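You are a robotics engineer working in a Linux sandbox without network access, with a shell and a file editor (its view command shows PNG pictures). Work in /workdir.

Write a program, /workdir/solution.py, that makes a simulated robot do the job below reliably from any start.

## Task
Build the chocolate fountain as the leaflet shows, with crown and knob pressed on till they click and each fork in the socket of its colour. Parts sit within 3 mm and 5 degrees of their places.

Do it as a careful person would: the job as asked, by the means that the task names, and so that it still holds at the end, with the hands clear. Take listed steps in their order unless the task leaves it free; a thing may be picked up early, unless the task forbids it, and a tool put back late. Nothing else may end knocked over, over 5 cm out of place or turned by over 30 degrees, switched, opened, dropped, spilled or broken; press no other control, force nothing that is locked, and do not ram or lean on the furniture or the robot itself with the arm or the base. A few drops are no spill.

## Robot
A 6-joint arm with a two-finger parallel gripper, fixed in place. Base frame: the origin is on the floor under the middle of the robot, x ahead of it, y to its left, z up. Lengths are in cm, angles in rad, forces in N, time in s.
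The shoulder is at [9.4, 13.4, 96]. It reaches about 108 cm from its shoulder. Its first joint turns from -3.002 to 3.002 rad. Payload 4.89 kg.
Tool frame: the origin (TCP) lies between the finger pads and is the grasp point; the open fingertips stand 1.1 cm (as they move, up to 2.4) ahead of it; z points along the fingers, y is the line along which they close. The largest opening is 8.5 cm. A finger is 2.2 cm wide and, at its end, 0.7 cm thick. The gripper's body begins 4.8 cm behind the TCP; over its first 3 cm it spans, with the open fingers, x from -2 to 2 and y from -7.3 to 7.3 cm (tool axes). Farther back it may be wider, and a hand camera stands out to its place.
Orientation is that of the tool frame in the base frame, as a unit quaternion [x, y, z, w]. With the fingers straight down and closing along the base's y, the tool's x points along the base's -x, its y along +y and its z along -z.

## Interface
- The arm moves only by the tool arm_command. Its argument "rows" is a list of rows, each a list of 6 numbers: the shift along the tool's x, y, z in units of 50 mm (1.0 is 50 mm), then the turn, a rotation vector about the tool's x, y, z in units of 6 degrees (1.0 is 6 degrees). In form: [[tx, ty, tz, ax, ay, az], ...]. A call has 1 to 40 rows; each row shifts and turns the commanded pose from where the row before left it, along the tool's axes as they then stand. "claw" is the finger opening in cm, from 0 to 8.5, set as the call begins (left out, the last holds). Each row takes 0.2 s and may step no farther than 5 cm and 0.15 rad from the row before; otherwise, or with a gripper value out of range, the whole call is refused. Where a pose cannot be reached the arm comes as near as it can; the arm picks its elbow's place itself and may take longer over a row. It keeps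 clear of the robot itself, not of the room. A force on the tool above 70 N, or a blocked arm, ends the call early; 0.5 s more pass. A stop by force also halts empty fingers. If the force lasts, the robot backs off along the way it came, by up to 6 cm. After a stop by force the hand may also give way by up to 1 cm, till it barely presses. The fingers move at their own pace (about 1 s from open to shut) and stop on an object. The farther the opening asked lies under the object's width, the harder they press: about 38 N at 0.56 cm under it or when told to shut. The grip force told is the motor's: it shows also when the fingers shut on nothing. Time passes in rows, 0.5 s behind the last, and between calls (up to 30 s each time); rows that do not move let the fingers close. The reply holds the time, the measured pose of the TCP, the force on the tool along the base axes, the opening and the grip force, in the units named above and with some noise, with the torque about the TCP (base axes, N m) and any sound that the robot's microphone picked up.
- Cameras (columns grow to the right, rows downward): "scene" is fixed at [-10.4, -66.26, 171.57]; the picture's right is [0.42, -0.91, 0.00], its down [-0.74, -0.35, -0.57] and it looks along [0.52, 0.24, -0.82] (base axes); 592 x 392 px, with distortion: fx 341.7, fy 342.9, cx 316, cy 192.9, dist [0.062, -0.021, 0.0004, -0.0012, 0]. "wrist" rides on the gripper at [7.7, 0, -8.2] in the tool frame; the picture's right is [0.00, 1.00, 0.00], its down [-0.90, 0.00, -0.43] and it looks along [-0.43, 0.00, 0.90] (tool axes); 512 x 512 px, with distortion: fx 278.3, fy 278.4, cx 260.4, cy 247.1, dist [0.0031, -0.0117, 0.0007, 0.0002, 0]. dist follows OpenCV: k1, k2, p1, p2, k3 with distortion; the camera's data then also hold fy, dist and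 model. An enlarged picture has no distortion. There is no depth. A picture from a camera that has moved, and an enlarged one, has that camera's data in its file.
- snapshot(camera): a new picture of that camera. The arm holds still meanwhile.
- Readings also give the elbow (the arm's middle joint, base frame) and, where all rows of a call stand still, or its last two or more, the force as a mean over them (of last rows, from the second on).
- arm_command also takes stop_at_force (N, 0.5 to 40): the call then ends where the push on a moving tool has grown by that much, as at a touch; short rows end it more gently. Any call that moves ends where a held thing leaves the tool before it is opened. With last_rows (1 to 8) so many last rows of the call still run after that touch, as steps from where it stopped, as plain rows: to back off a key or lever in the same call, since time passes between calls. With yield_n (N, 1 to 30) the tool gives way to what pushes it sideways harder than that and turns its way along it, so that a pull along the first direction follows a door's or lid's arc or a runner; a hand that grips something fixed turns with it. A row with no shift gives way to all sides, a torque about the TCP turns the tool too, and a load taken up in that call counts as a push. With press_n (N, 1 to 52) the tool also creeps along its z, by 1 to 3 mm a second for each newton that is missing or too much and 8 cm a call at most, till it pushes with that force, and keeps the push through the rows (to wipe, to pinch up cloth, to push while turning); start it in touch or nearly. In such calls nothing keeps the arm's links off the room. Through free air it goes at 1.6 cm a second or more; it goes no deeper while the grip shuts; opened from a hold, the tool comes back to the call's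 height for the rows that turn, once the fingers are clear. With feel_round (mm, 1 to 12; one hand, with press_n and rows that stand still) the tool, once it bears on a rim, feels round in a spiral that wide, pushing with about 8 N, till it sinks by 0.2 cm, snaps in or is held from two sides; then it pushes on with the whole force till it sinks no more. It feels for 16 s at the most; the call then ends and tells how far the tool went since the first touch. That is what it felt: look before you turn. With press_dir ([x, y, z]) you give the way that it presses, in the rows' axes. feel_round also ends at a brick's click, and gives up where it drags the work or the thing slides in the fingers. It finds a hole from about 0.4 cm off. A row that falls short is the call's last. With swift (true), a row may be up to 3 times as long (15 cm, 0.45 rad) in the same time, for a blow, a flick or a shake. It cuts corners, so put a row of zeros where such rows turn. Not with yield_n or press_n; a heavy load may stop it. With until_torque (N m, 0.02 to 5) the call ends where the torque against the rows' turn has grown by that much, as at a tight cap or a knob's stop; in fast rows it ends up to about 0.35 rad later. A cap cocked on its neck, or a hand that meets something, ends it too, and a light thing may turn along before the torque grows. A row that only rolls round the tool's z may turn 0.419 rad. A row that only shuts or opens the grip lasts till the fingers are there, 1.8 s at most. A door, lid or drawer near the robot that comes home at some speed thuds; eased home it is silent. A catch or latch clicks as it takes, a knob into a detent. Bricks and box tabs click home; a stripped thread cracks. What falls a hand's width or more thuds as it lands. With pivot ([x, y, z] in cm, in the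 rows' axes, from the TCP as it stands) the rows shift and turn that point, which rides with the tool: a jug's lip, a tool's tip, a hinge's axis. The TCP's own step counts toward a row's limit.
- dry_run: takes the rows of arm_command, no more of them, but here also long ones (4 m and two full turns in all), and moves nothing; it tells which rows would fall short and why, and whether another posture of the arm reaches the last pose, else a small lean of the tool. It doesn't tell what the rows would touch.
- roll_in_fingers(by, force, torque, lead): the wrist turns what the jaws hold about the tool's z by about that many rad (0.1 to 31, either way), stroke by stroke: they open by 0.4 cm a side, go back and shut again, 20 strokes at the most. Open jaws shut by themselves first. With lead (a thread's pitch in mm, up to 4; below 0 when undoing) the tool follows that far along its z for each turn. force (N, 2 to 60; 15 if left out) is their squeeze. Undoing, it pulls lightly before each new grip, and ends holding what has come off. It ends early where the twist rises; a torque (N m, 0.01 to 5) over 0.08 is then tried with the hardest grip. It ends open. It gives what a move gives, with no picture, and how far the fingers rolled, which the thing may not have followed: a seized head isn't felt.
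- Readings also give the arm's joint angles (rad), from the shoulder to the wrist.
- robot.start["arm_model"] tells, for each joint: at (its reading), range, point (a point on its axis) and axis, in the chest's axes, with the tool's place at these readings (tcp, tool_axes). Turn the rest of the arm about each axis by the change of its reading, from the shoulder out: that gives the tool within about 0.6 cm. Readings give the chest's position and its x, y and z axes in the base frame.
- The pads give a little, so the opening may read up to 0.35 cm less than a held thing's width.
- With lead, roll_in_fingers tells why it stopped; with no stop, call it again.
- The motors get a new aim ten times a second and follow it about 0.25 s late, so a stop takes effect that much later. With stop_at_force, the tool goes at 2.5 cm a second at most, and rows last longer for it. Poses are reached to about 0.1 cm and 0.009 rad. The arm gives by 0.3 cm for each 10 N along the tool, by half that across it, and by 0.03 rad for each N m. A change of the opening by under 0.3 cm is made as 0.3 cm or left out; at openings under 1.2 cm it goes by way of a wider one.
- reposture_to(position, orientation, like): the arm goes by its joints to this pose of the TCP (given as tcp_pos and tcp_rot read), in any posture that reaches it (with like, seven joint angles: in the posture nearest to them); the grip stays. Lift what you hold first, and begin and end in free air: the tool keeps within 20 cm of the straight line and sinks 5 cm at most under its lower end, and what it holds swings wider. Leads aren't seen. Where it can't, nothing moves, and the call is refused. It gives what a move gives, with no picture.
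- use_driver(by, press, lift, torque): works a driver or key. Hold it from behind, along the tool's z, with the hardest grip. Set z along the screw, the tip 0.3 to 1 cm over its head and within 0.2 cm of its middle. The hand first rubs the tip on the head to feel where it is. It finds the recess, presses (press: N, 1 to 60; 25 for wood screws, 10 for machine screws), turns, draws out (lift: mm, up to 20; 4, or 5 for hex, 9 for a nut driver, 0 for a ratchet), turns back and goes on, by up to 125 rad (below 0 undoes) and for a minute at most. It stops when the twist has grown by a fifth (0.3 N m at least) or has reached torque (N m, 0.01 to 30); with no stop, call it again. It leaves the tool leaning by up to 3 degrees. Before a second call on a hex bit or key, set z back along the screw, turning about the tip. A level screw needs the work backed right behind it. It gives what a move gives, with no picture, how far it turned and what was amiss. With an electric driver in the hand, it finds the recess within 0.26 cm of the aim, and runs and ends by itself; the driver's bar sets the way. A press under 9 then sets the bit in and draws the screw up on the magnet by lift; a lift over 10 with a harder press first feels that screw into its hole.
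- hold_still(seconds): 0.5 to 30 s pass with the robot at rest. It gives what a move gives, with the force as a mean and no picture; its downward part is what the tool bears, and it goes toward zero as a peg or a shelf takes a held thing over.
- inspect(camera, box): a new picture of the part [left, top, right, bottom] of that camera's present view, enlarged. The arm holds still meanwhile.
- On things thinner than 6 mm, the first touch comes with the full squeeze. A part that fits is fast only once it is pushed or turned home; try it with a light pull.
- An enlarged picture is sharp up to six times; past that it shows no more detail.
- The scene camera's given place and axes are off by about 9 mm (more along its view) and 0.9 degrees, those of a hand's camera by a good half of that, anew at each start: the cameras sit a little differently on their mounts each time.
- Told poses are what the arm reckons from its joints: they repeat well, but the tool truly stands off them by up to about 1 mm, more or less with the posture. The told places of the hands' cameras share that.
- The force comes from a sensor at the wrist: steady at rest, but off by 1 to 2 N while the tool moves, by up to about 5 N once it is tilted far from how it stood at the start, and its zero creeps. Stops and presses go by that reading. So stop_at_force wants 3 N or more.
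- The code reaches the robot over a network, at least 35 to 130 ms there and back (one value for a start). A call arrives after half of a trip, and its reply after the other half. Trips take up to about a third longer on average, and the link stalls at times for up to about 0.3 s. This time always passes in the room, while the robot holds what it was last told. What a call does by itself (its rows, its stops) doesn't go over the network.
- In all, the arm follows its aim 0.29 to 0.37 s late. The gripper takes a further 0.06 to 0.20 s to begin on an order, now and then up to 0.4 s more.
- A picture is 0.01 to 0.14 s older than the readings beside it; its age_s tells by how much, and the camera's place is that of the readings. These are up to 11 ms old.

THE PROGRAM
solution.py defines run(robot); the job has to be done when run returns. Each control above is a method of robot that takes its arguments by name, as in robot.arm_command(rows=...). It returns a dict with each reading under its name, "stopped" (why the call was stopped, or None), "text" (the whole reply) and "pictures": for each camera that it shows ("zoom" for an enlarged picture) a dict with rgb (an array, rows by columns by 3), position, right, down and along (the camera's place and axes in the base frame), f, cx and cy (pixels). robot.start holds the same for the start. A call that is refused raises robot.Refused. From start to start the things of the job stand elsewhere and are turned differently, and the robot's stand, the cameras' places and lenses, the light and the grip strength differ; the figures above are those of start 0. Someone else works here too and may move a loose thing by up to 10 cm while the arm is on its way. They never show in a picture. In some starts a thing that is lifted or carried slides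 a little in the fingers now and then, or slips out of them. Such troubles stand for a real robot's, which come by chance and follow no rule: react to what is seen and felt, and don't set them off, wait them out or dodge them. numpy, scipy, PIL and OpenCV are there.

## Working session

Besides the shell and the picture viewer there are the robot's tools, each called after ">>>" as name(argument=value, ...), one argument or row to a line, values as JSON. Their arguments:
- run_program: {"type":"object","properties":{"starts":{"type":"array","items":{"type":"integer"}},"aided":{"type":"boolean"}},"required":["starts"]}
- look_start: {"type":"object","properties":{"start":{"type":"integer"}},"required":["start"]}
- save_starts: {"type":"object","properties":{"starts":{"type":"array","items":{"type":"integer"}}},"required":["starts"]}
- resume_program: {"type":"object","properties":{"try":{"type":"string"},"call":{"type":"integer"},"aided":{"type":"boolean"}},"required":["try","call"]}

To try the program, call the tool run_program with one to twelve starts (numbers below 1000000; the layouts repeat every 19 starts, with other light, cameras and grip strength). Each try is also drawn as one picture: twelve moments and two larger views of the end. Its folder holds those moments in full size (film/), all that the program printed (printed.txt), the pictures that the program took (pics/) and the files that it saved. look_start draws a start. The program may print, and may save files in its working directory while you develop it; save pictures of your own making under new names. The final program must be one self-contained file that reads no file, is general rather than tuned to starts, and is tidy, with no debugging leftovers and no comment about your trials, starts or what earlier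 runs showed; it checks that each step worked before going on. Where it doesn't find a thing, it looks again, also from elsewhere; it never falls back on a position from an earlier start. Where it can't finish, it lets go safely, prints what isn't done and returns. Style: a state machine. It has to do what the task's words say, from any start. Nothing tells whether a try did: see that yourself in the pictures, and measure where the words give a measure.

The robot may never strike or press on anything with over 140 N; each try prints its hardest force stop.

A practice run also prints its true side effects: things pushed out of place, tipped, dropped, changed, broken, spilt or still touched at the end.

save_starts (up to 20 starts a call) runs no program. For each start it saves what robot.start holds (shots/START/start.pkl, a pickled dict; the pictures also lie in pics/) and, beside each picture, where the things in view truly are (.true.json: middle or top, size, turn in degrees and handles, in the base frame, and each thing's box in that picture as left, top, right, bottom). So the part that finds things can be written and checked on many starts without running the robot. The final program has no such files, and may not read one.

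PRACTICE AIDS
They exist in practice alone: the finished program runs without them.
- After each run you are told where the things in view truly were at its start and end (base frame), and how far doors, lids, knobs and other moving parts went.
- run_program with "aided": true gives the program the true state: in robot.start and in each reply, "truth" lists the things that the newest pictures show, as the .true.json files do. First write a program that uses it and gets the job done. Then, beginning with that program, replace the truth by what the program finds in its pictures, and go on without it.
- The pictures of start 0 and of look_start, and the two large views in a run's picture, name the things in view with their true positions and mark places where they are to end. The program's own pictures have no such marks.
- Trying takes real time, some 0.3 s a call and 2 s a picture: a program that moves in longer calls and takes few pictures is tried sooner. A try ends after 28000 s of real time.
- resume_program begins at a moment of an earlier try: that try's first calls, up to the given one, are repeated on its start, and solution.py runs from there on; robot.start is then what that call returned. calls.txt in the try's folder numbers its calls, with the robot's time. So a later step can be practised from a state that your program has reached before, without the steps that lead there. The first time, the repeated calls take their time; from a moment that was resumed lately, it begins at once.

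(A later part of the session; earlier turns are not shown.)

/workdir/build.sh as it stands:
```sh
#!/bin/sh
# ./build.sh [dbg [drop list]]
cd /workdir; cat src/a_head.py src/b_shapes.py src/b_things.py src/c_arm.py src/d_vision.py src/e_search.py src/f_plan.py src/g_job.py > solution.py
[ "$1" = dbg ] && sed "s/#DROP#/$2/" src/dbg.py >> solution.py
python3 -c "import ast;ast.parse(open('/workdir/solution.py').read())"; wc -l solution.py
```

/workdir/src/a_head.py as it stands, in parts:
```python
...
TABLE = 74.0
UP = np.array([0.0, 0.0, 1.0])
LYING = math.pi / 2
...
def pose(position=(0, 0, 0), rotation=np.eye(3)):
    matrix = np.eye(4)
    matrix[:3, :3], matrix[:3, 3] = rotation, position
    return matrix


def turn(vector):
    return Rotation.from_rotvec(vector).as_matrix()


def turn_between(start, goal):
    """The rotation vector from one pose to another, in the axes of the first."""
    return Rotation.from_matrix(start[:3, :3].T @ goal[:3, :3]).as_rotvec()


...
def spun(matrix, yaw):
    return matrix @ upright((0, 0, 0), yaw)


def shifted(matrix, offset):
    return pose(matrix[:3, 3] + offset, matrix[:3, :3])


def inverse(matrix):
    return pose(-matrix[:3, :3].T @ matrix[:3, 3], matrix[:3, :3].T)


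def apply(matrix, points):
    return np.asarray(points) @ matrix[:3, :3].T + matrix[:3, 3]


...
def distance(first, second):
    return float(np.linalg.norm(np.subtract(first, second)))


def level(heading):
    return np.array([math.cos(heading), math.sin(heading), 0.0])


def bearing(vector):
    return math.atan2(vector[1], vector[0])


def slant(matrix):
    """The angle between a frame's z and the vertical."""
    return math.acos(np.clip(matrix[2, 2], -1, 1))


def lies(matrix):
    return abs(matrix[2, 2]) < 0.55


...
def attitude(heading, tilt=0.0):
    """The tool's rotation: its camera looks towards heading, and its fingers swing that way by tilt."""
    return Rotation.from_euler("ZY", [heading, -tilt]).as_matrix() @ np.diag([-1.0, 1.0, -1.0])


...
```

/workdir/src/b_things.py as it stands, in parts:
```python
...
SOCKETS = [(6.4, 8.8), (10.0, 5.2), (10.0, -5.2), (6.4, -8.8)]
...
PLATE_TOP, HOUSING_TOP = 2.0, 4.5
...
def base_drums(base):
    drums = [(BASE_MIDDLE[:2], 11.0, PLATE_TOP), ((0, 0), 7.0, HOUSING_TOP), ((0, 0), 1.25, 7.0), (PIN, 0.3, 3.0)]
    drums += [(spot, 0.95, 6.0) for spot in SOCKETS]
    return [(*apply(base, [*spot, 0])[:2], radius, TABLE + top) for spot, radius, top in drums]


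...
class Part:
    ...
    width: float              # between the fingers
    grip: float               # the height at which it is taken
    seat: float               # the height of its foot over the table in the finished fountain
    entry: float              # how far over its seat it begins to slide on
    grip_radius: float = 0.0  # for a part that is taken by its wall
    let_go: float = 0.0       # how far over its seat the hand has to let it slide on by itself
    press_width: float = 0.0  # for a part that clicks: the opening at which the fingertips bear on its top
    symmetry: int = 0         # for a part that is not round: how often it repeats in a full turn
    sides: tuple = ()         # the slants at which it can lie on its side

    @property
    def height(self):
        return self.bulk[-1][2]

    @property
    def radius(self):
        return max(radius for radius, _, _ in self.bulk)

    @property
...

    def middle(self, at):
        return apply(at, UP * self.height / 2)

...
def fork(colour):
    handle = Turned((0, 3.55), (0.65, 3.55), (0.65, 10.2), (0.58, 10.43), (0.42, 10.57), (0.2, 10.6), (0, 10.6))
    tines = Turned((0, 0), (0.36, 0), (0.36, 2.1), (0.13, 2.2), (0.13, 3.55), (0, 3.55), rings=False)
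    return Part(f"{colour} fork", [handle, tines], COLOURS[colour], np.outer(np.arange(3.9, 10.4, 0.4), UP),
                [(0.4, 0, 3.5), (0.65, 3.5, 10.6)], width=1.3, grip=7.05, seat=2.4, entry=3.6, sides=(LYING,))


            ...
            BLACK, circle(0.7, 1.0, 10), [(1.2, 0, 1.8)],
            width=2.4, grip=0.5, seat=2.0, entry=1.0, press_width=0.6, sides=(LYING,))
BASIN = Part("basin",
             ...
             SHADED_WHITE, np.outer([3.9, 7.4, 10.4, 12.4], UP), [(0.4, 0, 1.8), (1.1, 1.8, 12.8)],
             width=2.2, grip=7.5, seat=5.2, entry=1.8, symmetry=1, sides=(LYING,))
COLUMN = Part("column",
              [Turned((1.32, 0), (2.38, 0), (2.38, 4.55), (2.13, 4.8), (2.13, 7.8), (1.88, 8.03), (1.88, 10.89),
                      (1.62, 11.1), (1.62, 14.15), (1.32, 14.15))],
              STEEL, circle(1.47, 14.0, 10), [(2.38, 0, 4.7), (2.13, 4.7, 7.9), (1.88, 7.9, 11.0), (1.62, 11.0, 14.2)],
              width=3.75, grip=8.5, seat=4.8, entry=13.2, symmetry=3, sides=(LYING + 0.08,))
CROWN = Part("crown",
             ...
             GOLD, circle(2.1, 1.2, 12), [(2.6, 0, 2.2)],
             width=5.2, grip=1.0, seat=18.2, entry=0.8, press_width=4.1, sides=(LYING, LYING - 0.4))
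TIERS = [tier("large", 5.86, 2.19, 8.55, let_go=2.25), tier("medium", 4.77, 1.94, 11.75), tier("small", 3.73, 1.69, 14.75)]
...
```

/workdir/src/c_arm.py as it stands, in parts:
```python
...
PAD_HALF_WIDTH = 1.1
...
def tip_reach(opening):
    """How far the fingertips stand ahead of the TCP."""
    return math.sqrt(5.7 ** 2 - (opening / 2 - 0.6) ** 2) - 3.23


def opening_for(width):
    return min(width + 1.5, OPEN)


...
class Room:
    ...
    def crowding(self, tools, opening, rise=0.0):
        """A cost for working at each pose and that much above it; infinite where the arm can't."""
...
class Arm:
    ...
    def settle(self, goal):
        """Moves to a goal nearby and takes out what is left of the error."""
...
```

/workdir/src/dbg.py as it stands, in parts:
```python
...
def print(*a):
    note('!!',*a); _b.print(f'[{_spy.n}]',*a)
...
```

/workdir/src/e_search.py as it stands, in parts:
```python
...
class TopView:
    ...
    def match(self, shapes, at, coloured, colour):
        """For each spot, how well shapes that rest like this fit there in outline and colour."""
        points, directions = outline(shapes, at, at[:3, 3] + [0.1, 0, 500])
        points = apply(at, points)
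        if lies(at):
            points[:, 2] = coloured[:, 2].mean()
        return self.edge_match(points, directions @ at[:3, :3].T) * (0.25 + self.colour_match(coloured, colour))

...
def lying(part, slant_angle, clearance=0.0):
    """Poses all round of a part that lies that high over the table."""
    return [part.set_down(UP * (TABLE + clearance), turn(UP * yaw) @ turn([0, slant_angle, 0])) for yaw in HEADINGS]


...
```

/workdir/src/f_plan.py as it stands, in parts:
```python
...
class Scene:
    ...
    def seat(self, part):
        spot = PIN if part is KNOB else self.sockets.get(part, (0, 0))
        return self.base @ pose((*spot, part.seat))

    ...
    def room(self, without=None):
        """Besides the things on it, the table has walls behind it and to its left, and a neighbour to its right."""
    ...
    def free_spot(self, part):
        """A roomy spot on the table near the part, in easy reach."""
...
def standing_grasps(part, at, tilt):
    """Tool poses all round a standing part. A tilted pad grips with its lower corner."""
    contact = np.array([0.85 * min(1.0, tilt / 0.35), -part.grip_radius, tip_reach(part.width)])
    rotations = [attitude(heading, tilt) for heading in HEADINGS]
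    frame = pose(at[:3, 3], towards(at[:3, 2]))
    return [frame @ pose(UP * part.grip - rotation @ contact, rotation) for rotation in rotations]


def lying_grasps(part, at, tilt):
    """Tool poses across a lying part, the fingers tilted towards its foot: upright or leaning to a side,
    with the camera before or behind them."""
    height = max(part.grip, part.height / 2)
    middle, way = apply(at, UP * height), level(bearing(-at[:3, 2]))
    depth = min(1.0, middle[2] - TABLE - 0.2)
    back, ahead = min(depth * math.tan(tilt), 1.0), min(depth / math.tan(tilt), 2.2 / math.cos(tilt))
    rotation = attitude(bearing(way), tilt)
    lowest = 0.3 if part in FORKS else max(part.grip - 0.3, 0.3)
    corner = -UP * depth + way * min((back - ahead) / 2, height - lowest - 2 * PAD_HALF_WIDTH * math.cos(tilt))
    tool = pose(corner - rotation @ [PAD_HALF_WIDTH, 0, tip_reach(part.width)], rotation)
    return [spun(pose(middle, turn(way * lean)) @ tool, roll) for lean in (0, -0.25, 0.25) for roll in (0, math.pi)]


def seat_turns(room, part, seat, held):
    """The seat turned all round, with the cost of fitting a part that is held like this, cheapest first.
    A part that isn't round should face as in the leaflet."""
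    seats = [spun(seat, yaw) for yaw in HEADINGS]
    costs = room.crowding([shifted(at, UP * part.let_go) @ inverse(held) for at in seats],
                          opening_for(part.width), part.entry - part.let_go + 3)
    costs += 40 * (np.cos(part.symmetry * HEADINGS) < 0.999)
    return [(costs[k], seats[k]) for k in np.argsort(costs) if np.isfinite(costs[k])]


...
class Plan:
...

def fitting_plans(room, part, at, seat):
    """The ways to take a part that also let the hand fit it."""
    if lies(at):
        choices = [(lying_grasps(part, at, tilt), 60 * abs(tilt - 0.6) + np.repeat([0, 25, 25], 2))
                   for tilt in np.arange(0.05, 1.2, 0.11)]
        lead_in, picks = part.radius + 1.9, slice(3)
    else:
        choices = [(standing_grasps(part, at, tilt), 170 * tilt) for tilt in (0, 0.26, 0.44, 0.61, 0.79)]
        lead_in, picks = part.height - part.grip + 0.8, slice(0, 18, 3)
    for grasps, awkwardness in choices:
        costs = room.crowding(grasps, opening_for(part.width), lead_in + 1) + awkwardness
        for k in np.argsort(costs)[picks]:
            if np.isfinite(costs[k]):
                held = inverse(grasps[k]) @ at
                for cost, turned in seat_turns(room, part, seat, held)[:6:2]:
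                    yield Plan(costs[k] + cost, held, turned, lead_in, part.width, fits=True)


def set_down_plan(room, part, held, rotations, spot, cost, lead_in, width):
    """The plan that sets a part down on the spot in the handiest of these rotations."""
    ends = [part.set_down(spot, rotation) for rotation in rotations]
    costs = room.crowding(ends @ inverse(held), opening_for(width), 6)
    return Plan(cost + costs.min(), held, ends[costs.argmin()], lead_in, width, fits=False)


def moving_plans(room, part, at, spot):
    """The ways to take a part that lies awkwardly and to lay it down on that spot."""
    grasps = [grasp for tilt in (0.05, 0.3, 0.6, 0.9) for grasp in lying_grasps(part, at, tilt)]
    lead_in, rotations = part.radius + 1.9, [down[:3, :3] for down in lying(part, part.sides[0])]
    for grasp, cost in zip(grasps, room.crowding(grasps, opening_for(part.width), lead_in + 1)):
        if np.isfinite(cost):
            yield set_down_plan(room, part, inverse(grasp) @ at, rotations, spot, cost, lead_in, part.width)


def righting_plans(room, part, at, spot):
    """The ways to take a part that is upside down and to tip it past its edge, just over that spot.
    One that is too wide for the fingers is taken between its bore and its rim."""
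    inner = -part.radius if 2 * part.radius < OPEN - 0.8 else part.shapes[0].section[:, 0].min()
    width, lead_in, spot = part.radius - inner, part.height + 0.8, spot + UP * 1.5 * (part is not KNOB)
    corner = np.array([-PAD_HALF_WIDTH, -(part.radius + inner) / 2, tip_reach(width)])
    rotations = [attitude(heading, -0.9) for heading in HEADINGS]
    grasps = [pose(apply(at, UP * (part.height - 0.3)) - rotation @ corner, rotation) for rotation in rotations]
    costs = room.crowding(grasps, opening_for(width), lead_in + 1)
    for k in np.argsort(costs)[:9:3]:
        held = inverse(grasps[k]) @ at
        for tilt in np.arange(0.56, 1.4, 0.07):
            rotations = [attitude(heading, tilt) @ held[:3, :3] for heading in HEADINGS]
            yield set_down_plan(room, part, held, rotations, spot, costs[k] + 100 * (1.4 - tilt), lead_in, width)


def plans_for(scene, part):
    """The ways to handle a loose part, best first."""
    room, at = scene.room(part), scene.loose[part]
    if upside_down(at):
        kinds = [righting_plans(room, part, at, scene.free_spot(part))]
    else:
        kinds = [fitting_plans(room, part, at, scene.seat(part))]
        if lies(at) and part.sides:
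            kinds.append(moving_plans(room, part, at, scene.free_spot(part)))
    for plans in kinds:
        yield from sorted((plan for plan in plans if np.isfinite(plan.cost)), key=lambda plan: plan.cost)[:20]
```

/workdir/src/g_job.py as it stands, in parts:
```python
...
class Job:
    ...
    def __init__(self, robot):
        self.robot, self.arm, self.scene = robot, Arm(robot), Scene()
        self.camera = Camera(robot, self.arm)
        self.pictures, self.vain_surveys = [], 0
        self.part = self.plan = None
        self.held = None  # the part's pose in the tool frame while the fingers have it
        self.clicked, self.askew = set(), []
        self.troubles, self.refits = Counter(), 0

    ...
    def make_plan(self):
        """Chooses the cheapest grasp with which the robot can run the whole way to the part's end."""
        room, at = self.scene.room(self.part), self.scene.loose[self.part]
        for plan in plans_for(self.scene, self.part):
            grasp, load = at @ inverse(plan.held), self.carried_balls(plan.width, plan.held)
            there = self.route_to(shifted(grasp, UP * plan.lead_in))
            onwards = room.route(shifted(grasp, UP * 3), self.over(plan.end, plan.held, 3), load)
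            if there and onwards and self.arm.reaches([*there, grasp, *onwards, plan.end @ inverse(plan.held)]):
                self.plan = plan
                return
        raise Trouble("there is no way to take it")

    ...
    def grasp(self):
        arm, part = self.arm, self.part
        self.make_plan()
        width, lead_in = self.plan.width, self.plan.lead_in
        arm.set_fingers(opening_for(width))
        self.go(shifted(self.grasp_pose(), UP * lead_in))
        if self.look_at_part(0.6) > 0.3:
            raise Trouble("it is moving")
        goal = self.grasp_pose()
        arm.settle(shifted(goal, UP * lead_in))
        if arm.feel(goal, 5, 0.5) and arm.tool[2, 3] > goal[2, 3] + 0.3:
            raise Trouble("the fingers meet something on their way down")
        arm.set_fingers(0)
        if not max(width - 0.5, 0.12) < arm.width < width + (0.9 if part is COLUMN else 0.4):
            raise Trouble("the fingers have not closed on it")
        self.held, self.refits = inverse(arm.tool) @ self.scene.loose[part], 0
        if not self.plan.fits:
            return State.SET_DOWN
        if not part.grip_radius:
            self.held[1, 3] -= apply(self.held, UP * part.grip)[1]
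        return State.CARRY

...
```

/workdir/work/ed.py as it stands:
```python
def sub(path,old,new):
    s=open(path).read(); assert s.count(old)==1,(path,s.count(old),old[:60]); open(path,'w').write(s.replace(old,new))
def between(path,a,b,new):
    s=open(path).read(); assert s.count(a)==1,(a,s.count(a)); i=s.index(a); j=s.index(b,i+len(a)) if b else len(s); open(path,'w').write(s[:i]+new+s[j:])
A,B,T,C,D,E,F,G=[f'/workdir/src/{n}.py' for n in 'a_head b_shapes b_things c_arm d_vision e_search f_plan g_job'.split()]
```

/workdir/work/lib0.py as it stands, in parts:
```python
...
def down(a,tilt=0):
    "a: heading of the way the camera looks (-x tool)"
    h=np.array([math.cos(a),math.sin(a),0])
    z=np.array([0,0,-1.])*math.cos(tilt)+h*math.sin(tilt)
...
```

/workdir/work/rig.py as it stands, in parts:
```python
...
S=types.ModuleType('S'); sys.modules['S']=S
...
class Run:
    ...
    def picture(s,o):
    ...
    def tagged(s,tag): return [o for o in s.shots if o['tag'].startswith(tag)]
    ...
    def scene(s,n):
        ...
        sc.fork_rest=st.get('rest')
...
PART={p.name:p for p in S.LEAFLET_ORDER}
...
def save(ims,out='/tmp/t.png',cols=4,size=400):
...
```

>>> run_program(
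  starts=[48,54,56,57],
  aided=true,
)

```text
start 48: the program ran to its end; ended at 1071 s after 567 calls; force stops 0; side effects: none; picture: runs/022_start48/film.png
truly, at the start (base frame, cm): fountain base middle [56.4, -48.2, 77.5], turned -129.0 degrees; fountain basin middle [79.5, -35.2, 75.7], turned -137.0 degrees; auger middle [30.1, -47.8, 81.0], turned -138.0 degrees; fountain column middle [44.7, -30.7, 81.1], turned 13.0 degrees; large tier middle [45.5, -68.6, 75.2], turned 145.0 degrees; medium tier middle [91.3, -20.5, 75.2], turned -59.0 degrees; small tier middle [107.7, -15.8, 75.2], turned 64.0 degrees; green dipping fork middle [69.9, -19.6, 76.0], turned -165.0 degrees; red dipping fork middle [66.0, -20.7, 76.0], turned -165.0 degrees; blue dipping fork middle [62.2, -21.7, 76.0], turned -165.0 degrees; yellow dipping fork middle [58.2, -22.7, 76.0], turned -165.0 degrees; fountain crown middle [86.2, 1.0, 75.1], turned -118.0 degrees; speed knob middle [79.8, -13.5, 74.9], turned 40.0 degrees; fork rest middle [64.1, -21.4, 74.9], turned -165.0 degrees
truly, at the end (base frame, cm): fountain base middle [56.4, -48.2, 77.5], turned -129.0 degrees; fountain basin middle [58.5, -49.9, 80.2], turned -177.0 degrees; auger middle [58.5, -50.0, 85.6], turned -135.0 degrees; fountain column middle [42.2, -45.1, 76.2], turned -14.0 degrees; large tier middle [45.5, -68.6, 75.2], turned 145.0 degrees; medium tier middle [91.3, -20.5, 75.2], turned -59.0 degrees; green dipping fork middle [69.9, -19.6, 76.0], turned -165.0 degrees; red dipping fork middle [66.0, -20.7, 76.0], turned -165.0 degrees; blue dipping fork middle [62.2, -21.7, 76.0], turned -165.0 degrees; yellow dipping fork middle [58.2, -22.7, 76.0], turned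 -165.0 degrees; fountain crown middle [86.2, 1.0, 75.1], turned -118.0 degrees; speed knob middle [50.3, -43.3, 76.9], turned -29.0 degrees; auger stand middle [30.1, -47.7, 75.2], turned -138.0 degrees
[78] basin, carry: it slipped out of the fingers
[170] column, carry: TEST DROP
[205] column, grasp: the fingers meet something on their way down
[240] column, grasp: the fingers meet something on their way down
[275] column, grasp: the fingers meet something on their way down
[311] column, grasp: the fingers meet something on their way down
[346] column, grasp: the fingers meet something on their way down
[381] column, grasp: the fingers meet something on their way down
[417] column, grasp: the fingers meet something on their way down
[452] column, grasp: the fingers meet something on their way down
[487] column, grasp: the fingers meet something on their way down
[523] column, grasp: the fingers meet something on their way down
[560] column, grasp: the fingers meet something on their way down
[567] Not done: column, large tier, medium tier, small tier, crown, blue fork, green fork, yellow fork, red fork.

start 54: the program ran to its end; ended at 1173 s after 772 calls; force stops 0; side effects: none; picture: runs/022_start54/film.png
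truly, at the start (base frame, cm): fountain base middle [55.0, -59.2, 77.5], turned 34.0 degrees; fountain basin middle [74.0, -39.0, 75.7], turned -136.0 degrees; auger middle [33.5, -51.8, 81.0], turned -97.0 degrees; fountain column middle [19.3, -64.9, 81.1], turned 80.0 degrees; large tier middle [48.4, -84.4, 75.2], turned -22.0 degrees; medium tier middle [100.7, -39.7, 75.2], turned 169.0 degrees; small tier middle [73.0, -13.1, 75.2], turned 151.0 degrees; green dipping fork middle [63.8, -19.3, 76.0], turned -128.0 degrees; red dipping fork middle [61.3, -22.4, 76.0], turned -128.0 degrees; blue dipping fork middle [58.8, -25.6, 76.0], turned -128.0 degrees; yellow dipping fork middle [56.3, -28.8, 76.0], turned -128.0 degrees; fountain crown middle [88.6, -14.3, 75.1], turned -43.0 degrees; speed knob middle [41.9, -34.8, 74.9], turned -173.0 degrees; fork rest middle [60.2, -24.2, 74.9], turned -128.0 degrees
truly, at the end (base frame, cm): fountain base middle [55.0, -59.2, 77.5], turned 34.0 degrees; fountain basin middle [53.5, -56.9, 80.2], turned -162.0 degrees; auger middle [53.5, -57.0, 85.6], turned 32.0 degrees; fountain column middle [53.4, -57.0, 85.9], turned 156.0 degrees; large tier middle [53.4, -56.9, 83.8], turned -6.0 degrees; medium tier middle [53.4, -56.9, 87.0], turned 126.0 degrees; small tier middle [53.4, -56.9, 90.0], turned 119.0 degrees; green dipping fork middle [64.9, -21.4, 76.0], turned -128.0 degrees; red dipping fork middle [61.1, -23.5, 76.0], turned -128.0 degrees; blue dipping fork middle [64.4, -57.3, 81.7], turned -50.0 degrees; yellow dipping fork middle [56.2, -29.8, 76.0], turned -128.0 degrees; fountain crown middle [53.4, -57.0, 93.3], turned -85.0 degrees; speed knob middle [59.3, -65.7, 76.9], turned 141.0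 degrees; auger stand middle [33.4, -51.8, 75.2], turned -97.0 degrees
[134] column, carry: TEST DROP
[275] crown, carry: TEST DROP
[375] green fork, carry: TEST DROP
[411] green fork, grasp: the fingers have not closed on it
[447] green fork, grasp: the fingers have not closed on it
[483] green fork, grasp: the fingers have not closed on it
[519] green fork, grasp: the fingers have not closed on it
[555] green fork, grasp: the fingers have not closed on it
[591] green fork, grasp: the fingers have not closed on it
[627] green fork, grasp: the fingers have not closed on it
[664] green fork, grasp: the fingers have not closed on it
[700] green fork, grasp: the fingers have not closed on it
[736] green fork, grasp: the fingers have not closed on it
[765] green fork, grasp: there is no way to take it
[772] Not done: green fork, yellow fork, red fork.

start 56: the program ran to its end; ended at 910 s after 442 calls; force stops 0; side effects: none; picture: runs/022_start56/film.png
truly, at the start (base frame, cm): fountain base middle [47.5, -48.1, 77.5], turned -140.0 degrees; fountain basin middle [68.8, -36.0, 75.7], turned -125.0 degrees; auger middle [22.2, -44.0, 81.0], turned -131.0 degrees; fountain column middle [11.4, -72.7, 81.1], turned 71.0 degrees; large tier middle [35.9, -66.6, 75.2], turned -110.0 degrees; medium tier middle [75.4, -9.2, 75.2], turned -115.0 degrees; small tier middle [92.4, -17.3, 75.2], turned -70.0 degrees; green dipping fork middle [63.4, -12.5, 76.0], turned -137.0 degrees; red dipping fork middle [60.5, -15.2, 76.0], turned -137.0 degrees; blue dipping fork middle [57.6, -17.9, 76.0], turned -137.0 degrees; yellow dipping fork middle [54.6, -20.8, 76.0], turned -137.0 degrees; fountain crown middle [65.2, -3.8, 75.1], turned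 -112.0 degrees; speed knob middle [46.4, -27.3, 74.9], turned -166.0 degrees; auger stand middle [22.2, -44.0, 75.2], turned -131.0 degrees; fork rest middle [59.1, -16.8, 74.9], turned -137.0 degrees
truly, at the end (base frame, cm): fountain base middle [47.4, -48.1, 77.5], turned -140.0 degrees; fountain basin middle [49.1, -50.1, 80.2], turned -144.0 degrees; auger middle [49.1, -50.2, 85.6], turned -148.0 degrees; fountain column middle [2.2, -61.5, 76.2], turned 41.0 degrees; large tier middle [35.9, -66.6, 75.2], turned -110.0 degrees; medium tier middle [75.4, -9.2, 75.2], turned -115.0 degrees; small tier middle [92.4, -17.3, 75.2], turned -70.0 degrees; green dipping fork middle [63.4, -12.5, 76.0], turned -137.0 degrees; red dipping fork middle [60.5, -15.2, 76.0], turned -137.0 degrees; blue dipping fork middle [57.6, -17.9, 76.0], turned -137.0 degrees; yellow dipping fork middle [54.6, -20.8, 76.0], turned -137.0 degrees; fountain crown middle [65.2, -3.8, 75.1], turned -112.0 degrees; speed knob middle [42.3, -42.2, 76.9], turned 140.0 degrees
[133] column, carry: TEST DROP
[158] column, examine: it is not where it was seen
[191] column, approach: there is no way to take it
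[214] column, approach: there is no way to take it
[237] column, approach: there is no way to take it
[260] column, examine: it is not where it was seen
[312] column, examine: it is not where it was seen
[345] column, approach: there is no way to take it
[368] column, approach: there is no way to take it
[391] column, approach: there is no way to take it
[414] column, approach: there is no way to take it
[437] column, approach: there is no way to take it
[442] Not done: column, large tier, medium tier, small tier, crown, blue fork, green fork, yellow fork, red fork.

start 57: the program ran to its end; ended at 1488 s after 900 calls; force stops 0; side effects: none; picture: runs/022_start57/film.png
truly, at the start (base frame, cm): fountain base middle [48.3, -46.9, 77.5], turned 46.0 degrees; fountain basin middle [71.4, -37.4, 75.7], turned -136.0 degrees; auger middle [32.6, -62.2, 81.0], turned -110.0 degrees; fountain column middle [25.1, -51.2, 81.1], turned -26.0 degrees; large tier middle [25.1, -76.8, 75.2], turned 97.0 degrees; medium tier middle [80.1, -24.2, 75.2], turned 143.0 degrees; small tier middle [90.4, -17.3, 75.2], turned -31.0 degrees; green dipping fork middle [60.3, -12.3, 76.0], turned -114.0 degrees; red dipping fork middle [58.6, -16.0, 76.0], turned -114.0 degrees; blue dipping fork middle [57.0, -19.6, 76.0], turned -114.0 degrees; yellow dipping fork middle [55.3, -23.4, 76.0], turned -114.0 degrees; fountain crown middle [75.5, -13.3, 75.1], turned -142.0 degrees; speed knob middle [34.3, -32.7, 74.9], turned -149.0 degrees; auger stand middle [32.6, -62.2, 75.2], turned -110.0 degrees
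truly, at the end (base frame, cm): fountain base middle [48.3, -46.9, 77.5], turned 46.0 degrees; fountain basin middle [46.4, -45.0, 80.2], turned -129.0 degrees; auger middle [46.4, -45.0, 85.6], turned 39.0 degrees; fountain column middle [46.4, -45.1, 85.9], turned -73.0 degrees; large tier middle [46.4, -45.2, 83.8], turned 122.0 degrees; medium tier middle [46.4, -45.2, 87.0], turned 109.0 degrees; small tier middle [46.4, -45.1, 90.0], turned -75.0 degrees; green dipping fork middle [57.1, -48.2, 81.7], turned -170.0 degrees; red dipping fork middle [59.8, -19.8, 75.5], turned 69.0 degrees; blue dipping fork middle [57.0, -43.2, 81.7], turned -88.0 degrees; yellow dipping fork middle [50.0, -55.8, 81.7], turned 155.0 degrees; fountain crown middle [46.4, -45.1, 93.3], turned -25.0 degrees; speed knob middle [53.9, -52.4, 76.9], turned -174.0 degrees
[130] column, carry: TEST DROP
[270] crown, carry: TEST DROP
[405] green fork, carry: TEST DROP
[496] red fork, carry: TEST DROP
[531] red fork, grasp: the fingers meet something on their way down
[567] red fork, grasp: the fingers meet something on their way down
[603] red fork, grasp: the fingers have not closed on it
[639] red fork, grasp: the fingers have not closed on it
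[675] red fork, grasp: the fingers have not closed on it
[711] red fork, grasp: the fingers have not closed on it
[747] red fork, grasp: the fingers have not closed on it
[783] red fork, grasp: the fingers have not closed on it
[819] red fork, grasp: the fingers have not closed on it
[857] red fork, grasp: the fingers have not closed on it
[893] red fork, grasp: the fingers have not closed on it
[900] Not done: red fork.
```

```bash
cd /workdir; for s in 48 54 56 57; do echo == $s; tac runs/022_start$s/log.txt | sed '/test drop/q' | tac | grep -E "examined|stop|plan|!!" | cut -c1-150 | sed 's/stopped in row.*much a//' | head -7; done; grep -E "crown" runs/022_start5[47]/log.txt | grep -E "examined|let go" | cut -c1-150; cat > /tmp/a.py <<'E'
import sys; sys.path.insert(0,'work')
from rig import *
ims=[]
for run,tag,k in (('022_start48','grasp column',1),('022_start54','grasp green fork',1),('022_start57','grasp red fork',1),('022_start56','examine column',4)):
    R=Run(run); o=R.tagged(tag)[k]; ims.append(R.picture(o).rgb)
    print([(l['call'],l.get('width'),l.get('tcp_pos')) for l in R.L[o['n']:o['n']+4]])
save(ims,cols=4,size=380)
E
python3 /tmp/a.py
```

```text
== 48
[170 276s] !! column, carry: TEST DROP
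[195 330s]    examined column 0.58 1395 [42.23, -45.26, 76.1] 94.5 err [0.03, -0.16, -0.1] tilt 94
[196 330s]    plan True 39.53 tilt 34 roll [0.42, 0.73] spin 120
[200 339s]    plan True 36.28 tilt 34 roll [0.42, -0.94] spin -120
[205 347s]     stop  [41.58, -48.57, 78.24] [0.7, 0.3, 0.8] 5.24 
[205 347s] !! column, grasp: the fingers meet something on their way down
[230 402s]    examined column 0.57 1393 [42.22, -45.5, 76.08] 94.4 err [0.02, -0.4, -0.12] tilt 94
== 54
[375 630s] !! green fork, carry: TEST DROP
[400 662s]    examined green fork 0.91 516 [65.07, -20.29, 76.08] 90.8 err [0.07, 0.01, 0.08] tilt 90
[401 662s]    plan True 28.73 tilt 34 roll [0.12, 0.88] spin 100
[405 670s]    plan True 30.56 tilt 34 roll [0.12, 0.88] spin 100
[410 677s]     stop  [62.92, -18.79, 77.82] [0.1, 1.6, 0.4] 2.79 
[411 678s] !! green fork, grasp: the fingers have not closed on it
[436 710s]    examined green fork 0.91 517 [65.02, -20.39, 76.05] 90.5 err [0.02, 0.01, 0.05] tilt 90
== 56
[133 247s] !! column, carry: TEST DROP
[158 295s]    examined column 0.11 1123 [43.76, -47.84, 81.1] 0.0 err [41.56, 13.66, 4.9] tilt 94
[158 295s] !! column, examine: it is not where it was seen
[191 372s]    examined column 0.54 1364 [2.12, -61.27, 76.38] 94.5 err [-0.08, 0.23, 0.18] tilt 94
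[191 372s] !! column, approach: there is no way to take it
[214 419s]    examined column 0.5 1361 [2.17, -61.39, 76.21] 94.1 err [-0.03, 0.11, 0.01] tilt 94
[214 419s] !! column, approach: there is no way to take it
== 57
[496 879s] !! red fork, carry: TEST DROP
[521 915s]    examined red fork 0.88 509 [59.67, -20.61, 75.5] 76.4 err [-0.03, -0.01, -0.0] tilt 77
[522 915s]    plan True 0.73 tilt 34 roll [-0.14, 0.52] spin 110
[526 924s]    plan True 0.74 tilt 34 roll [-0.14, 0.52] spin 110
[531 931s]     stop  [57.36, -19.36, 77.96] [0.7, -1.0, 2.8] 2.8 
[531 931s] !! red fork, grasp: the fingers meet something on their way down
[556 968s]    examined red fork 0.9 508 [59.7, -20.59, 75.46] 76.2 err [-0.0, 0.01, -0.04] tilt 77
runs/022_start54/log.txt:[300 493s]    examined crown 0.96 936 [88.63, -14.27, 75.18] 0.2 err [0.03, -0.07, 0.08] tilt 0
runs/022_start57/log.txt:[295 513s]    examined crown 0.93 1081 [78.71, -0.6, 75.01] 179.7 err [0.01, 0.0, -0.09] tilt 180
runs/022_start57/log.txt:[334 599s]    examined crown 0.96 937 [75.92, -0.36, 75.1] 0.0 err [0.02, 0.04, 0.0] tilt 0
[('arm_command', 5.24, [41.58, -48.58, 81.77]), ('arm_command', 5.24, [41.58, -48.57, 78.24]), ('hold_still', 5.24, [41.58, -48.56, 78.25]), ('arm_command', 6.72, [41.58, -48.57, 78.26])]
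[('arm_command', 2.79, [62.92, -18.73, 80.32]), ('arm_command', 2.79, [62.92, -18.79, 77.82]), ('arm_command', 2.08, [62.91, -18.79, 77.86]), ('hold_still', 2.08, [62.91, -18.79, 77.86])]
[('arm_command', 2.8, [57.36, -19.4, 80.17]), ('arm_command', 2.8, [57.36, -19.36, 77.96]), ('hold_still', 2.8, [57.36, -19.37, 77.96]), ('arm_command', 4.31, [57.36, -19.37, 77.96])]
[('dry_run', None, None), ('arm_command', 8.52, [11.11, -57.91, 103.48]), ('inspect', None, None), ('dry_run', None, None)]
```

View /tmp/t.png

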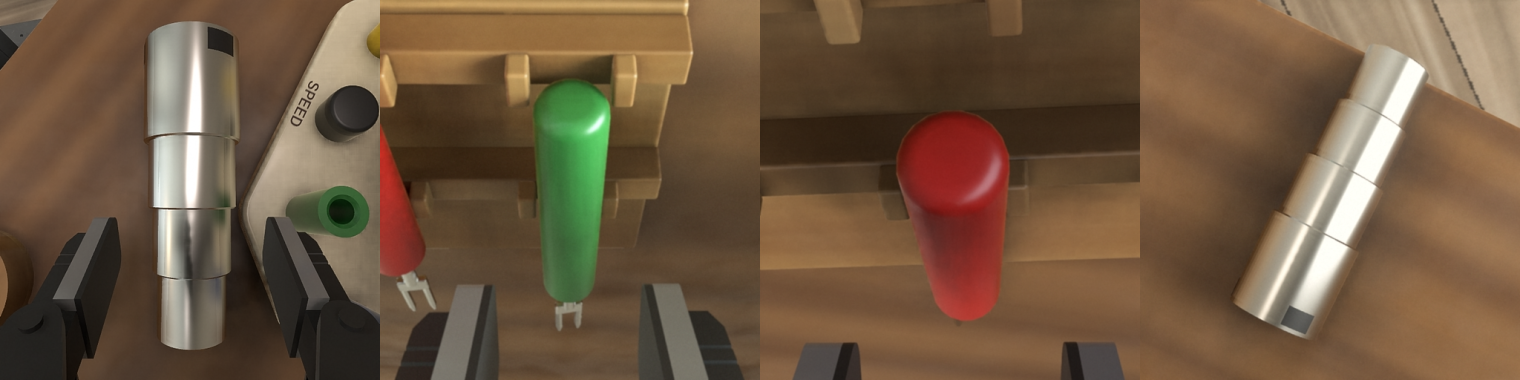

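```bash
cd /workdir; cat > /tmp/e.py <<'E'
import sys; sys.path.insert(0,'work')
from ed import *
sub(T,"    sides: tuple = ()         # the slants at which it can lie on its side\n","    sides: tuple = ()         # the slants at which it can lie on its side\n    holds: tuple = ()         # the heights at which it can be taken when it lies, best first\n")
sub(T,"width=1.3, grip=7.05, seat=2.4, entry=3.6, sides=(LYING,))","\n                width=1.3, grip=7.05, seat=2.4, entry=3.6, sides=(LYING,), holds=(7.05, 8.4, 5.7, 9.5))")
sub(T,"(0.65, 3.5, 10.6)], \n","(0.65, 3.5, 10.6)],\n")
sub(T,"press_width=0.6, sides=(LYING,))","press_width=0.6, sides=(LYING,), holds=(0.9,))")
sub(T,"symmetry=1, sides=(LYING,))","symmetry=1, sides=(LYING,), holds=(7.5, 10.0, 5.0))")
sub(T,"symmetry=3, sides=(LYING + 0.08,))","symmetry=3, sides=(LYING + 0.08,), holds=(9.5, 6.3, 12.6, 2.3))")
sub(T,"sides=(LYING, LYING - 0.4))","sides=(LYING, LYING - 0.4), holds=(1.1,))")
sub(T,"    def middle(self, at):\n",'''    def width_at(self, height):
        return next(2 * radius for radius, _, top in self.bulk if height < top)

    def middle(self, at):
''')
sub(T,"    drums += [(spot, 0.95, 6.0) for spot in SOCKETS]\n","    drums += [(spot, radius, top) for spot in SOCKETS for radius, top in ((2.7, PLATE_TOP), (0.95, 6.0))]\n")
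between(F,"def lying_grasps","def seat_turns",'''def lying_grasps(part, at, height, tilt, sense=1):
    """Tool poses across a lying part, the fingers tilted towards its foot (or, with sense -1, its top):
    upright or leaning to a side, with the camera before or behind them."""
    middle, way = apply(at, UP * height), level(bearing(-sense * at[:3, 2]))
    depth = min(1.0, middle[2] - TABLE - 0.2)
    back, ahead = min(depth * math.tan(tilt), 1.0), min(depth / math.tan(tilt), 2.2 / math.cos(tilt))
    over_foot = height - 0.3 - 2 * PAD_HALF_WIDTH * math.cos(tilt)
    rotation = attitude(bearing(way), tilt)
    corner = -UP * depth + way * min((back - ahead) / 2, over_foot)
    tool = pose(corner - rotation @ [PAD_HALF_WIDTH, 0, tip_reach(part.width_at(height))], rotation)
    return [spun(pose(middle, turn(way * lean)) @ tool, roll) for lean in (0, -0.25, 0.25) for roll in (0, math.pi)]


def distrust(grasps, failures):
    """A cost for each grasp that is like one that has failed."""
    costs = np.zeros(len(grasps))
    for k, grasp in enumerate(grasps):
        for failed in failures:
            apart = distance(apply(grasp, UP * 2), apply(failed, UP * 2))
            costs[k] += 60 * math.exp(-apart ** 2 - (np.linalg.norm(turn_between(grasp, failed)) / 0.8) ** 2)
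    return costs


''')
between(F,"def fitting_plans","def set_down_plan",'''def fitting_plans(room, part, at, seat, failures):
    """The ways to take a part that also let the hand fit it."""
    if lies(at):
        choices = [(lying_grasps(part, at, height, tilt), part.width_at(height),
                    60 * abs(tilt - 0.6) + np.repeat([0, 25, 25], 2) + 30 * (height != part.holds[0]))
                   for height in part.holds for tilt in np.arange(0.05, 1.2, 0.11)]
        lead_in, picks = part.radius + 1.9, slice(3)
    else:
        choices = [(standing_grasps(part, at, tilt), part.width, 170 * tilt) for tilt in (0, 0.26, 0.44, 0.61, 0.79)]
        lead_in, picks = part.height - part.grip + 0.8, slice(0, 18, 3)
    for grasps, width, awkwardness in choices:
        costs = room.crowding(grasps, opening_for(width), lead_in + 1) + awkwardness + distrust(grasps, failures)
        for k in np.argsort(costs)[picks]:
            if np.isfinite(costs[k]):
                held = inverse(grasps[k]) @ at
                for cost, turned in seat_turns(room, part, seat, held)[:6:2]:
                    yield Plan(costs[k] + cost, held, turned, lead_in, width, fits=True)


''')
between(F,"def moving_plans","def righting_plans",'''def moving_plans(room, part, at, spot, failures):
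    """The ways to take a part that lies awkwardly and to lay it down on that spot."""
    lead_in, rotations = part.radius + 1.9, [down[:3, :3] for down in lying(part, part.sides[0])]
    for height in part.holds:
        width = part.width_at(height)
        grasps = [grasp for sense in (1, -1) for tilt in (0.05, 0.3, 0.6, 0.9)
                  for grasp in lying_grasps(part, at, height, tilt, sense)]
        costs = room.crowding(grasps, opening_for(width), lead_in + 1) + distrust(grasps, failures)
        for k in np.argsort(costs)[:6]:
            yield set_down_plan(room, part, inverse(grasps[k]) @ at, rotations, spot, costs[k], lead_in, width)


''')
sub(F,"def righting_plans(room, part, at, spot):","def righting_plans(room, part, at, spot, failures):")
sub(F,"    costs = room.crowding(grasps, opening_for(width), lead_in + 1)\n    for k in np.argsort(costs)[:9:3]:","    costs = room.crowding(grasps, opening_for(width), lead_in + 1) + distrust(grasps, failures)\n    for k in np.argsort(costs)[:9:3]:")
sub(F,"def plans_for(scene, part):","def plans_for(scene, part, failures):")
sub(F,"righting_plans(room, part, at, scene.free_spot(part))]","righting_plans(room, part, at, scene.free_spot(part), failures)]")
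sub(F,"scene.seat(part))]","scene.seat(part), failures)]")
sub(F,"moving_plans(room, part, at, scene.free_spot(part)))","moving_plans(room, part, at, scene.free_spot(part), failures))")
sub(F,"    if lies(at):\n        choices","    if lies(at) and part.holds:\n        choices")
sub(G,"plans_for(self.scene, self.part):","plans_for(self.scene, self.part, self.failed_grasps):")
sub(G,"self.clicked, self.askew = set(), []","self.failed_grasps, self.clicked, self.askew = [], set(), []")
sub(G,"        arm.settle(shifted(goal, UP * lead_in))\n","        arm.settle(shifted(goal, UP * lead_in))\n        self.failed_grasps.append(goal)\n")
sub(G,"        self.held, self.refits = inverse(arm.tool) @ self.scene.loose[part], 0\n","        self.failed_grasps.pop()\n        self.held, self.refits = inverse(arm.tool) @ self.scene.loose[part], 0\n")
sub(G,"arm.width < width + (0.9 if part is COLUMN else 0.4):","arm.width < width + (0.7 if part is COLUMN else 0.4):")
E
python3 /tmp/e.py; cat > /tmp/a.py <<'E'
import sys,time,itertools; sys.path.insert(0,'work')
from rig import *
def show(sc,part):
    at=sc.loose[part]; fails=[]
    for i in range(4):
        t=time.time(); p=next(S.plans_for(sc,part,fails),None)
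        if not p: print('none'); break
        g=at@S.inverse(p.held); fails.append(g)
        print((p.fits,round(p.cost),round(180-math.degrees(S.slant(g))),round(S.apply(S.inverse(at),S.apply(g,S.UP*1.5))[2],1),p.width,round(time.time()-t,1)),end=' ')
    print()
for run,n,name in (('022_start48',196,'column'),('022_start54',401,'green fork'),('022_start56',191,'column'),('022_start57',522,'red fork')):
    R=Run(run); sc=R.scene(n); show(sc,PART[name])
E
python3 /tmp/a.py
```

```text
(True, 50, 34, np.float64(12.5), 3.24, 1.4) (True, 51, 37, np.float64(9.4), 3.76, 1.3) (True, 52, 34, np.float64(12.5), 3.24, 1.4) (True, 55, 37, np.float64(9.4), 3.76, 1.4) 
(True, 29, 34, np.float64(7.1), 1.3, 0.9) (True, 50, 34, np.float64(9.5), 1.3, 0.9) (True, 79, 34, np.float64(8.4), 1.3, 1.0) (True, 87, 34, np.float64(5.7), 1.3, 1.0) 
(False, 1, 53, np.float64(2.5), 4.76, 0.7) (False, 1, 53, np.float64(6.5), 4.26, 0.8) (False, 1, 37, np.float64(9.5), 3.76, 0.8) (False, 2, 37, np.float64(2.4), 4.76, 0.8) 
(True, 1, 34, np.float64(7.2), 1.3, 0.9) (True, 31, 34, np.float64(9.6), 1.3, 0.9) (True, 37, 43, np.float64(7.1), 1.3, 0.9) (True, 44, 34, np.float64(5.8), 1.3, 0.9) 
```

```bash
cd /workdir; ./build.sh dbg "DROP=[('column',6,0.4),('large tier',14,1.9),('small tier',14,1.9),('green fork',12,0.5),('red fork',6,0.0)]"
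```

```text
1839 solution.py
```

>>> run_program(
  starts=[48,54,56,57],
  aided=true,
)

```text
start 48: the program ran to its end; ended at 643 s after 411 calls; force stops 0; side effects: none; picture: runs/023_start48/film.png
truly, at the start (base frame, cm): fountain base middle [56.4, -48.2, 77.5], turned -129.0 degrees; fountain basin middle [79.5, -35.2, 75.7], turned -137.0 degrees; auger middle [30.1, -47.8, 81.0], turned -138.0 degrees; fountain column middle [44.7, -30.7, 81.1], turned 13.0 degrees; large tier middle [45.5, -68.6, 75.2], turned 145.0 degrees; medium tier middle [91.3, -20.5, 75.2], turned -59.0 degrees; small tier middle [107.7, -15.8, 75.2], turned 64.0 degrees; green dipping fork middle [69.9, -19.6, 76.0], turned -165.0 degrees; red dipping fork middle [66.0, -20.7, 76.0], turned -165.0 degrees; blue dipping fork middle [62.2, -21.7, 76.0], turned -165.0 degrees; yellow dipping fork middle [58.2, -22.7, 76.0], turned -165.0 degrees; fountain crown middle [86.2, 1.0, 75.1], turned -118.0 degrees; speed knob middle [79.8, -13.5, 74.9], turned 40.0 degrees; fork rest middle [64.1, -21.4, 74.9], turned -165.0 degrees
truly, at the end (base frame, cm): fountain base middle [56.4, -48.2, 77.5], turned -129.0 degrees; fountain basin middle [58.5, -49.9, 80.2], turned -157.0 degrees; auger middle [58.5, -49.9, 85.6], turned -129.0 degrees; fountain column middle [58.4, -49.9, 85.9], turned -130.0 degrees; large tier middle [58.4, -49.8, 83.8], turned 161.0 degrees; medium tier middle [58.4, -49.9, 87.0], turned -81.0 degrees; small tier middle [108.9, -15.5, 75.2], turned 63.0 degrees; green dipping fork middle [69.9, -19.6, 76.0], turned -165.0 degrees; red dipping fork middle [66.0, -20.7, 76.0], turned -165.0 degrees; blue dipping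 fork middle [62.2, -21.7, 76.0], turned -165.0 degrees; yellow dipping fork middle [58.2, -22.7, 76.0], turned -165.0 degrees; fountain crown middle [86.2, 1.0, 75.1], turned -118.0 degrees; speed knob middle [50.3, -43.3, 76.9], turned -30.0 degrees; auger stand middle [30.1, -47.8, 75.2], turned -138.0 degrees
[130] column, carry: TEST DROP
[199] large tier, carry: TEST DROP
[260] medium tier, carry: it slipped out of the fingers
[327] small tier, carry: TEST DROP
[337] small tier, examine: there is no place to look from
[345] small tier, examine: there is no place to look from
[352] small tier, examine: there is no place to look from
[359] small tier, examine: there is no place to look from
[366] small tier, examine: there is no place to look from
[373] small tier, examine: there is no place to look from
[380] small tier, examine: there is no place to look from
[387] small tier, examine: there is no place to look from
[394] small tier, examine: there is no place to look from
[401] small tier, examine: there is no place to look from
[408] small tier, examine: there is no place to look from
[411] Not done: small tier, crown, blue fork, green fork, yellow fork, red fork.

start 54: the program ran to its end; ended at 1020 s after 648 calls; force stops 0; side effects: none; picture: runs/023_start54/film.png
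truly, at the start (base frame, cm): fountain base middle [55.0, -59.2, 77.5], turned 34.0 degrees; fountain basin middle [74.0, -39.0, 75.7], turned -136.0 degrees; auger middle [33.5, -51.8, 81.0], turned -97.0 degrees; fountain column middle [19.3, -64.9, 81.1], turned 80.0 degrees; large tier middle [48.4, -84.4, 75.2], turned -22.0 degrees; medium tier middle [100.7, -39.7, 75.2], turned 169.0 degrees; small tier middle [73.0, -13.1, 75.2], turned 151.0 degrees; green dipping fork middle [63.8, -19.3, 76.0], turned -128.0 degrees; red dipping fork middle [61.3, -22.4, 76.0], turned -128.0 degrees; blue dipping fork middle [58.8, -25.6, 76.0], turned -128.0 degrees; yellow dipping fork middle [56.3, -28.8, 76.0], turned -128.0 degrees; fountain crown middle [88.6, -14.3, 75.1], turned -43.0 degrees; speed knob middle [41.9, -34.8, 74.9], turned -173.0 degrees; fork rest middle [60.2, -24.2, 74.9], turned -128.0 degrees
truly, at the end (base frame, cm): fountain base middle [55.0, -59.2, 77.5], turned 34.0 degrees; fountain basin middle [53.5, -56.9, 80.2], turned -163.0 degrees; auger middle [53.5, -57.0, 85.6], turned 33.0 degrees; fountain column middle [53.5, -57.0, 85.9], turned 153.0 degrees; large tier middle [53.6, -57.0, 83.8], turned -5.0 degrees; medium tier middle [53.5, -57.0, 87.0], turned 132.0 degrees; small tier middle [53.6, -57.0, 90.0], turned 122.0 degrees; green dipping fork middle [63.4, -62.5, 81.7], turned -127.0 degrees; red dipping fork middle [49.8, -67.1, 81.7], turned 135.0 degrees; blue dipping fork middle [64.3, -57.3, 81.7], turned -52.0 degrees; yellow dipping fork middle [54.7, -68.2, 81.7], turned 117.0 degrees; fountain crown middle [53.5, -57.0, 93.3], turned -80.0 degrees; speed knob middle [59.3, -65.7, 76.9], turned 149.0 degrees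; auger stand middle [33.5, -51.8, 75.2], turned -97.0 degrees
[39] knob, grasp: it is not where it was seen
[164] column, carry: TEST DROP
[231] large tier, carry: TEST DROP
[270] large tier, align: the hand can't get to the seat with it
[275] large tier, align: the hand can't get to the seat with it
[280] large tier, align: the hand can't get to the seat with it
[373] small tier, carry: TEST DROP
[494] green fork, carry: TEST DROP
[587] red fork, carry: TEST DROP
[648] The fountain is built.

start 56: the program ran to its end; ended at 997 s after 596 calls; force stops 0; side effects: none; picture: runs/023_start56/film.png
truly, at the start (base frame, cm): fountain base middle [47.5, -48.1, 77.5], turned -140.0 degrees; fountain basin middle [68.8, -36.0, 75.7], turned -125.0 degrees; auger middle [22.2, -44.0, 81.0], turned -131.0 degrees; fountain column middle [11.4, -72.7, 81.1], turned 71.0 degrees; large tier middle [35.9, -66.6, 75.2], turned -110.0 degrees; medium tier middle [75.4, -9.2, 75.2], turned -115.0 degrees; small tier middle [92.4, -17.3, 75.2], turned -70.0 degrees; green dipping fork middle [63.4, -12.5, 76.0], turned -137.0 degrees; red dipping fork middle [60.5, -15.2, 76.0], turned -137.0 degrees; blue dipping fork middle [57.6, -17.9, 76.0], turned -137.0 degrees; yellow dipping fork middle [54.6, -20.8, 76.0], turned -137.0 degrees; fountain crown middle [65.2, -3.8, 75.1], turned -112.0 degrees; speed knob middle [46.4, -27.3, 74.9], turned -166.0 degrees; auger stand middle [22.2, -44.0, 75.2], turned -131.0 degrees; fork rest middle [59.1, -16.8, 74.9], turned -137.0 degrees
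truly, at the end (base frame, cm): fountain base middle [47.5, -48.1, 77.5], turned -140.0 degrees; fountain basin middle [49.2, -50.1, 80.2], turned -144.0 degrees; auger middle [49.2, -50.2, 85.6], turned -143.0 degrees; fountain column middle [49.3, -50.3, 85.9], turned -140.0 degrees; large tier middle [49.3, -50.3, 83.8], turned -90.0 degrees; medium tier middle [49.3, -50.2, 87.0], turned -155.0 degrees; small tier middle [49.3, -50.3, 90.0], turned -114.0 degrees; green dipping fork middle [38.8, -45.9, 81.7], turned 81.0 degrees; red dipping fork middle [51.9, -39.6, 81.7], turned 103.0 degrees; blue dipping fork middle [38.3, -50.9, 81.7], turned 126.0 degrees; yellow dipping fork middle [46.8, -39.2, 81.7], turned -37.0 degrees; fountain crown middle [49.3, -50.3, 93.3], turned 168.0 degrees; speed knob middle [42.5, -42.2, 76.9], turned 145.0 degrees
[129] column, carry: TEST DROP
[154] column, examine: it is not where it was seen
[231] large tier, carry: TEST DROP
[322] small tier, carry: TEST DROP
[443] green fork, carry: TEST DROP
[534] red fork, carry: TEST DROP
[596] The fountain is built.

start 57: the program ran to its end; ended at 999 s after 602 calls; force stops 0; side effects: none; picture: runs/023_start57/film.png
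truly, at the start (base frame, cm): fountain base middle [48.3, -46.9, 77.5], turned 46.0 degrees; fountain basin middle [71.4, -37.4, 75.7], turned -136.0 degrees; auger middle [32.6, -62.2, 81.0], turned -110.0 degrees; fountain column middle [25.1, -51.2, 81.1], turned -26.0 degrees; large tier middle [25.1, -76.8, 75.2], turned 97.0 degrees; medium tier middle [80.1, -24.2, 75.2], turned 143.0 degrees; small tier middle [90.4, -17.3, 75.2], turned -31.0 degrees; green dipping fork middle [60.3, -12.3, 76.0], turned -114.0 degrees; red dipping fork middle [58.6, -16.0, 76.0], turned -114.0 degrees; blue dipping fork middle [57.0, -19.6, 76.0], turned -114.0 degrees; yellow dipping fork middle [55.3, -23.4, 76.0], turned -114.0 degrees; fountain crown middle [75.5, -13.3, 75.1], turned -142.0 degrees; speed knob middle [34.3, -32.7, 74.9], turned -149.0 degrees; auger stand middle [32.6, -62.2, 75.2], turned -110.0 degrees
truly, at the end (base frame, cm): fountain base middle [48.3, -46.9, 77.5], turned 46.0 degrees; fountain basin middle [46.4, -45.0, 80.2], turned -180.0 degrees; auger middle [46.4, -45.0, 85.6], turned 50.0 degrees; fountain column middle [46.4, -45.1, 85.9], turned 47.0 degrees; large tier middle [46.4, -45.1, 83.8], turned 119.0 degrees; medium tier middle [46.4, -45.1, 87.0], turned 109.0 degrees; small tier middle [46.5, -45.1, 90.0], turned -73.0 degrees; green dipping fork middle [57.1, -48.3, 81.7], turned -175.0 degrees; red dipping fork middle [44.8, -55.9, 81.7], turned -178.0 degrees; blue dipping fork middle [57.1, -43.2, 81.7], turned -88.0 degrees; yellow dipping fork middle [49.9, -55.7, 81.7], turned 144.0 degrees; fountain crown middle [46.4, -45.1, 93.3], turned 175.0 degrees; speed knob middle [53.9, -52.4, 76.9], turned -152.0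 degrees
[39] knob, grasp: it is not where it was seen
[176] column, carry: TEST DROP
[243] large tier, carry: TEST DROP
[332] small tier, carry: TEST DROP
[452] green fork, carry: TEST DROP
[541] red fork, carry: TEST DROP
[602] The fountain is built.
```

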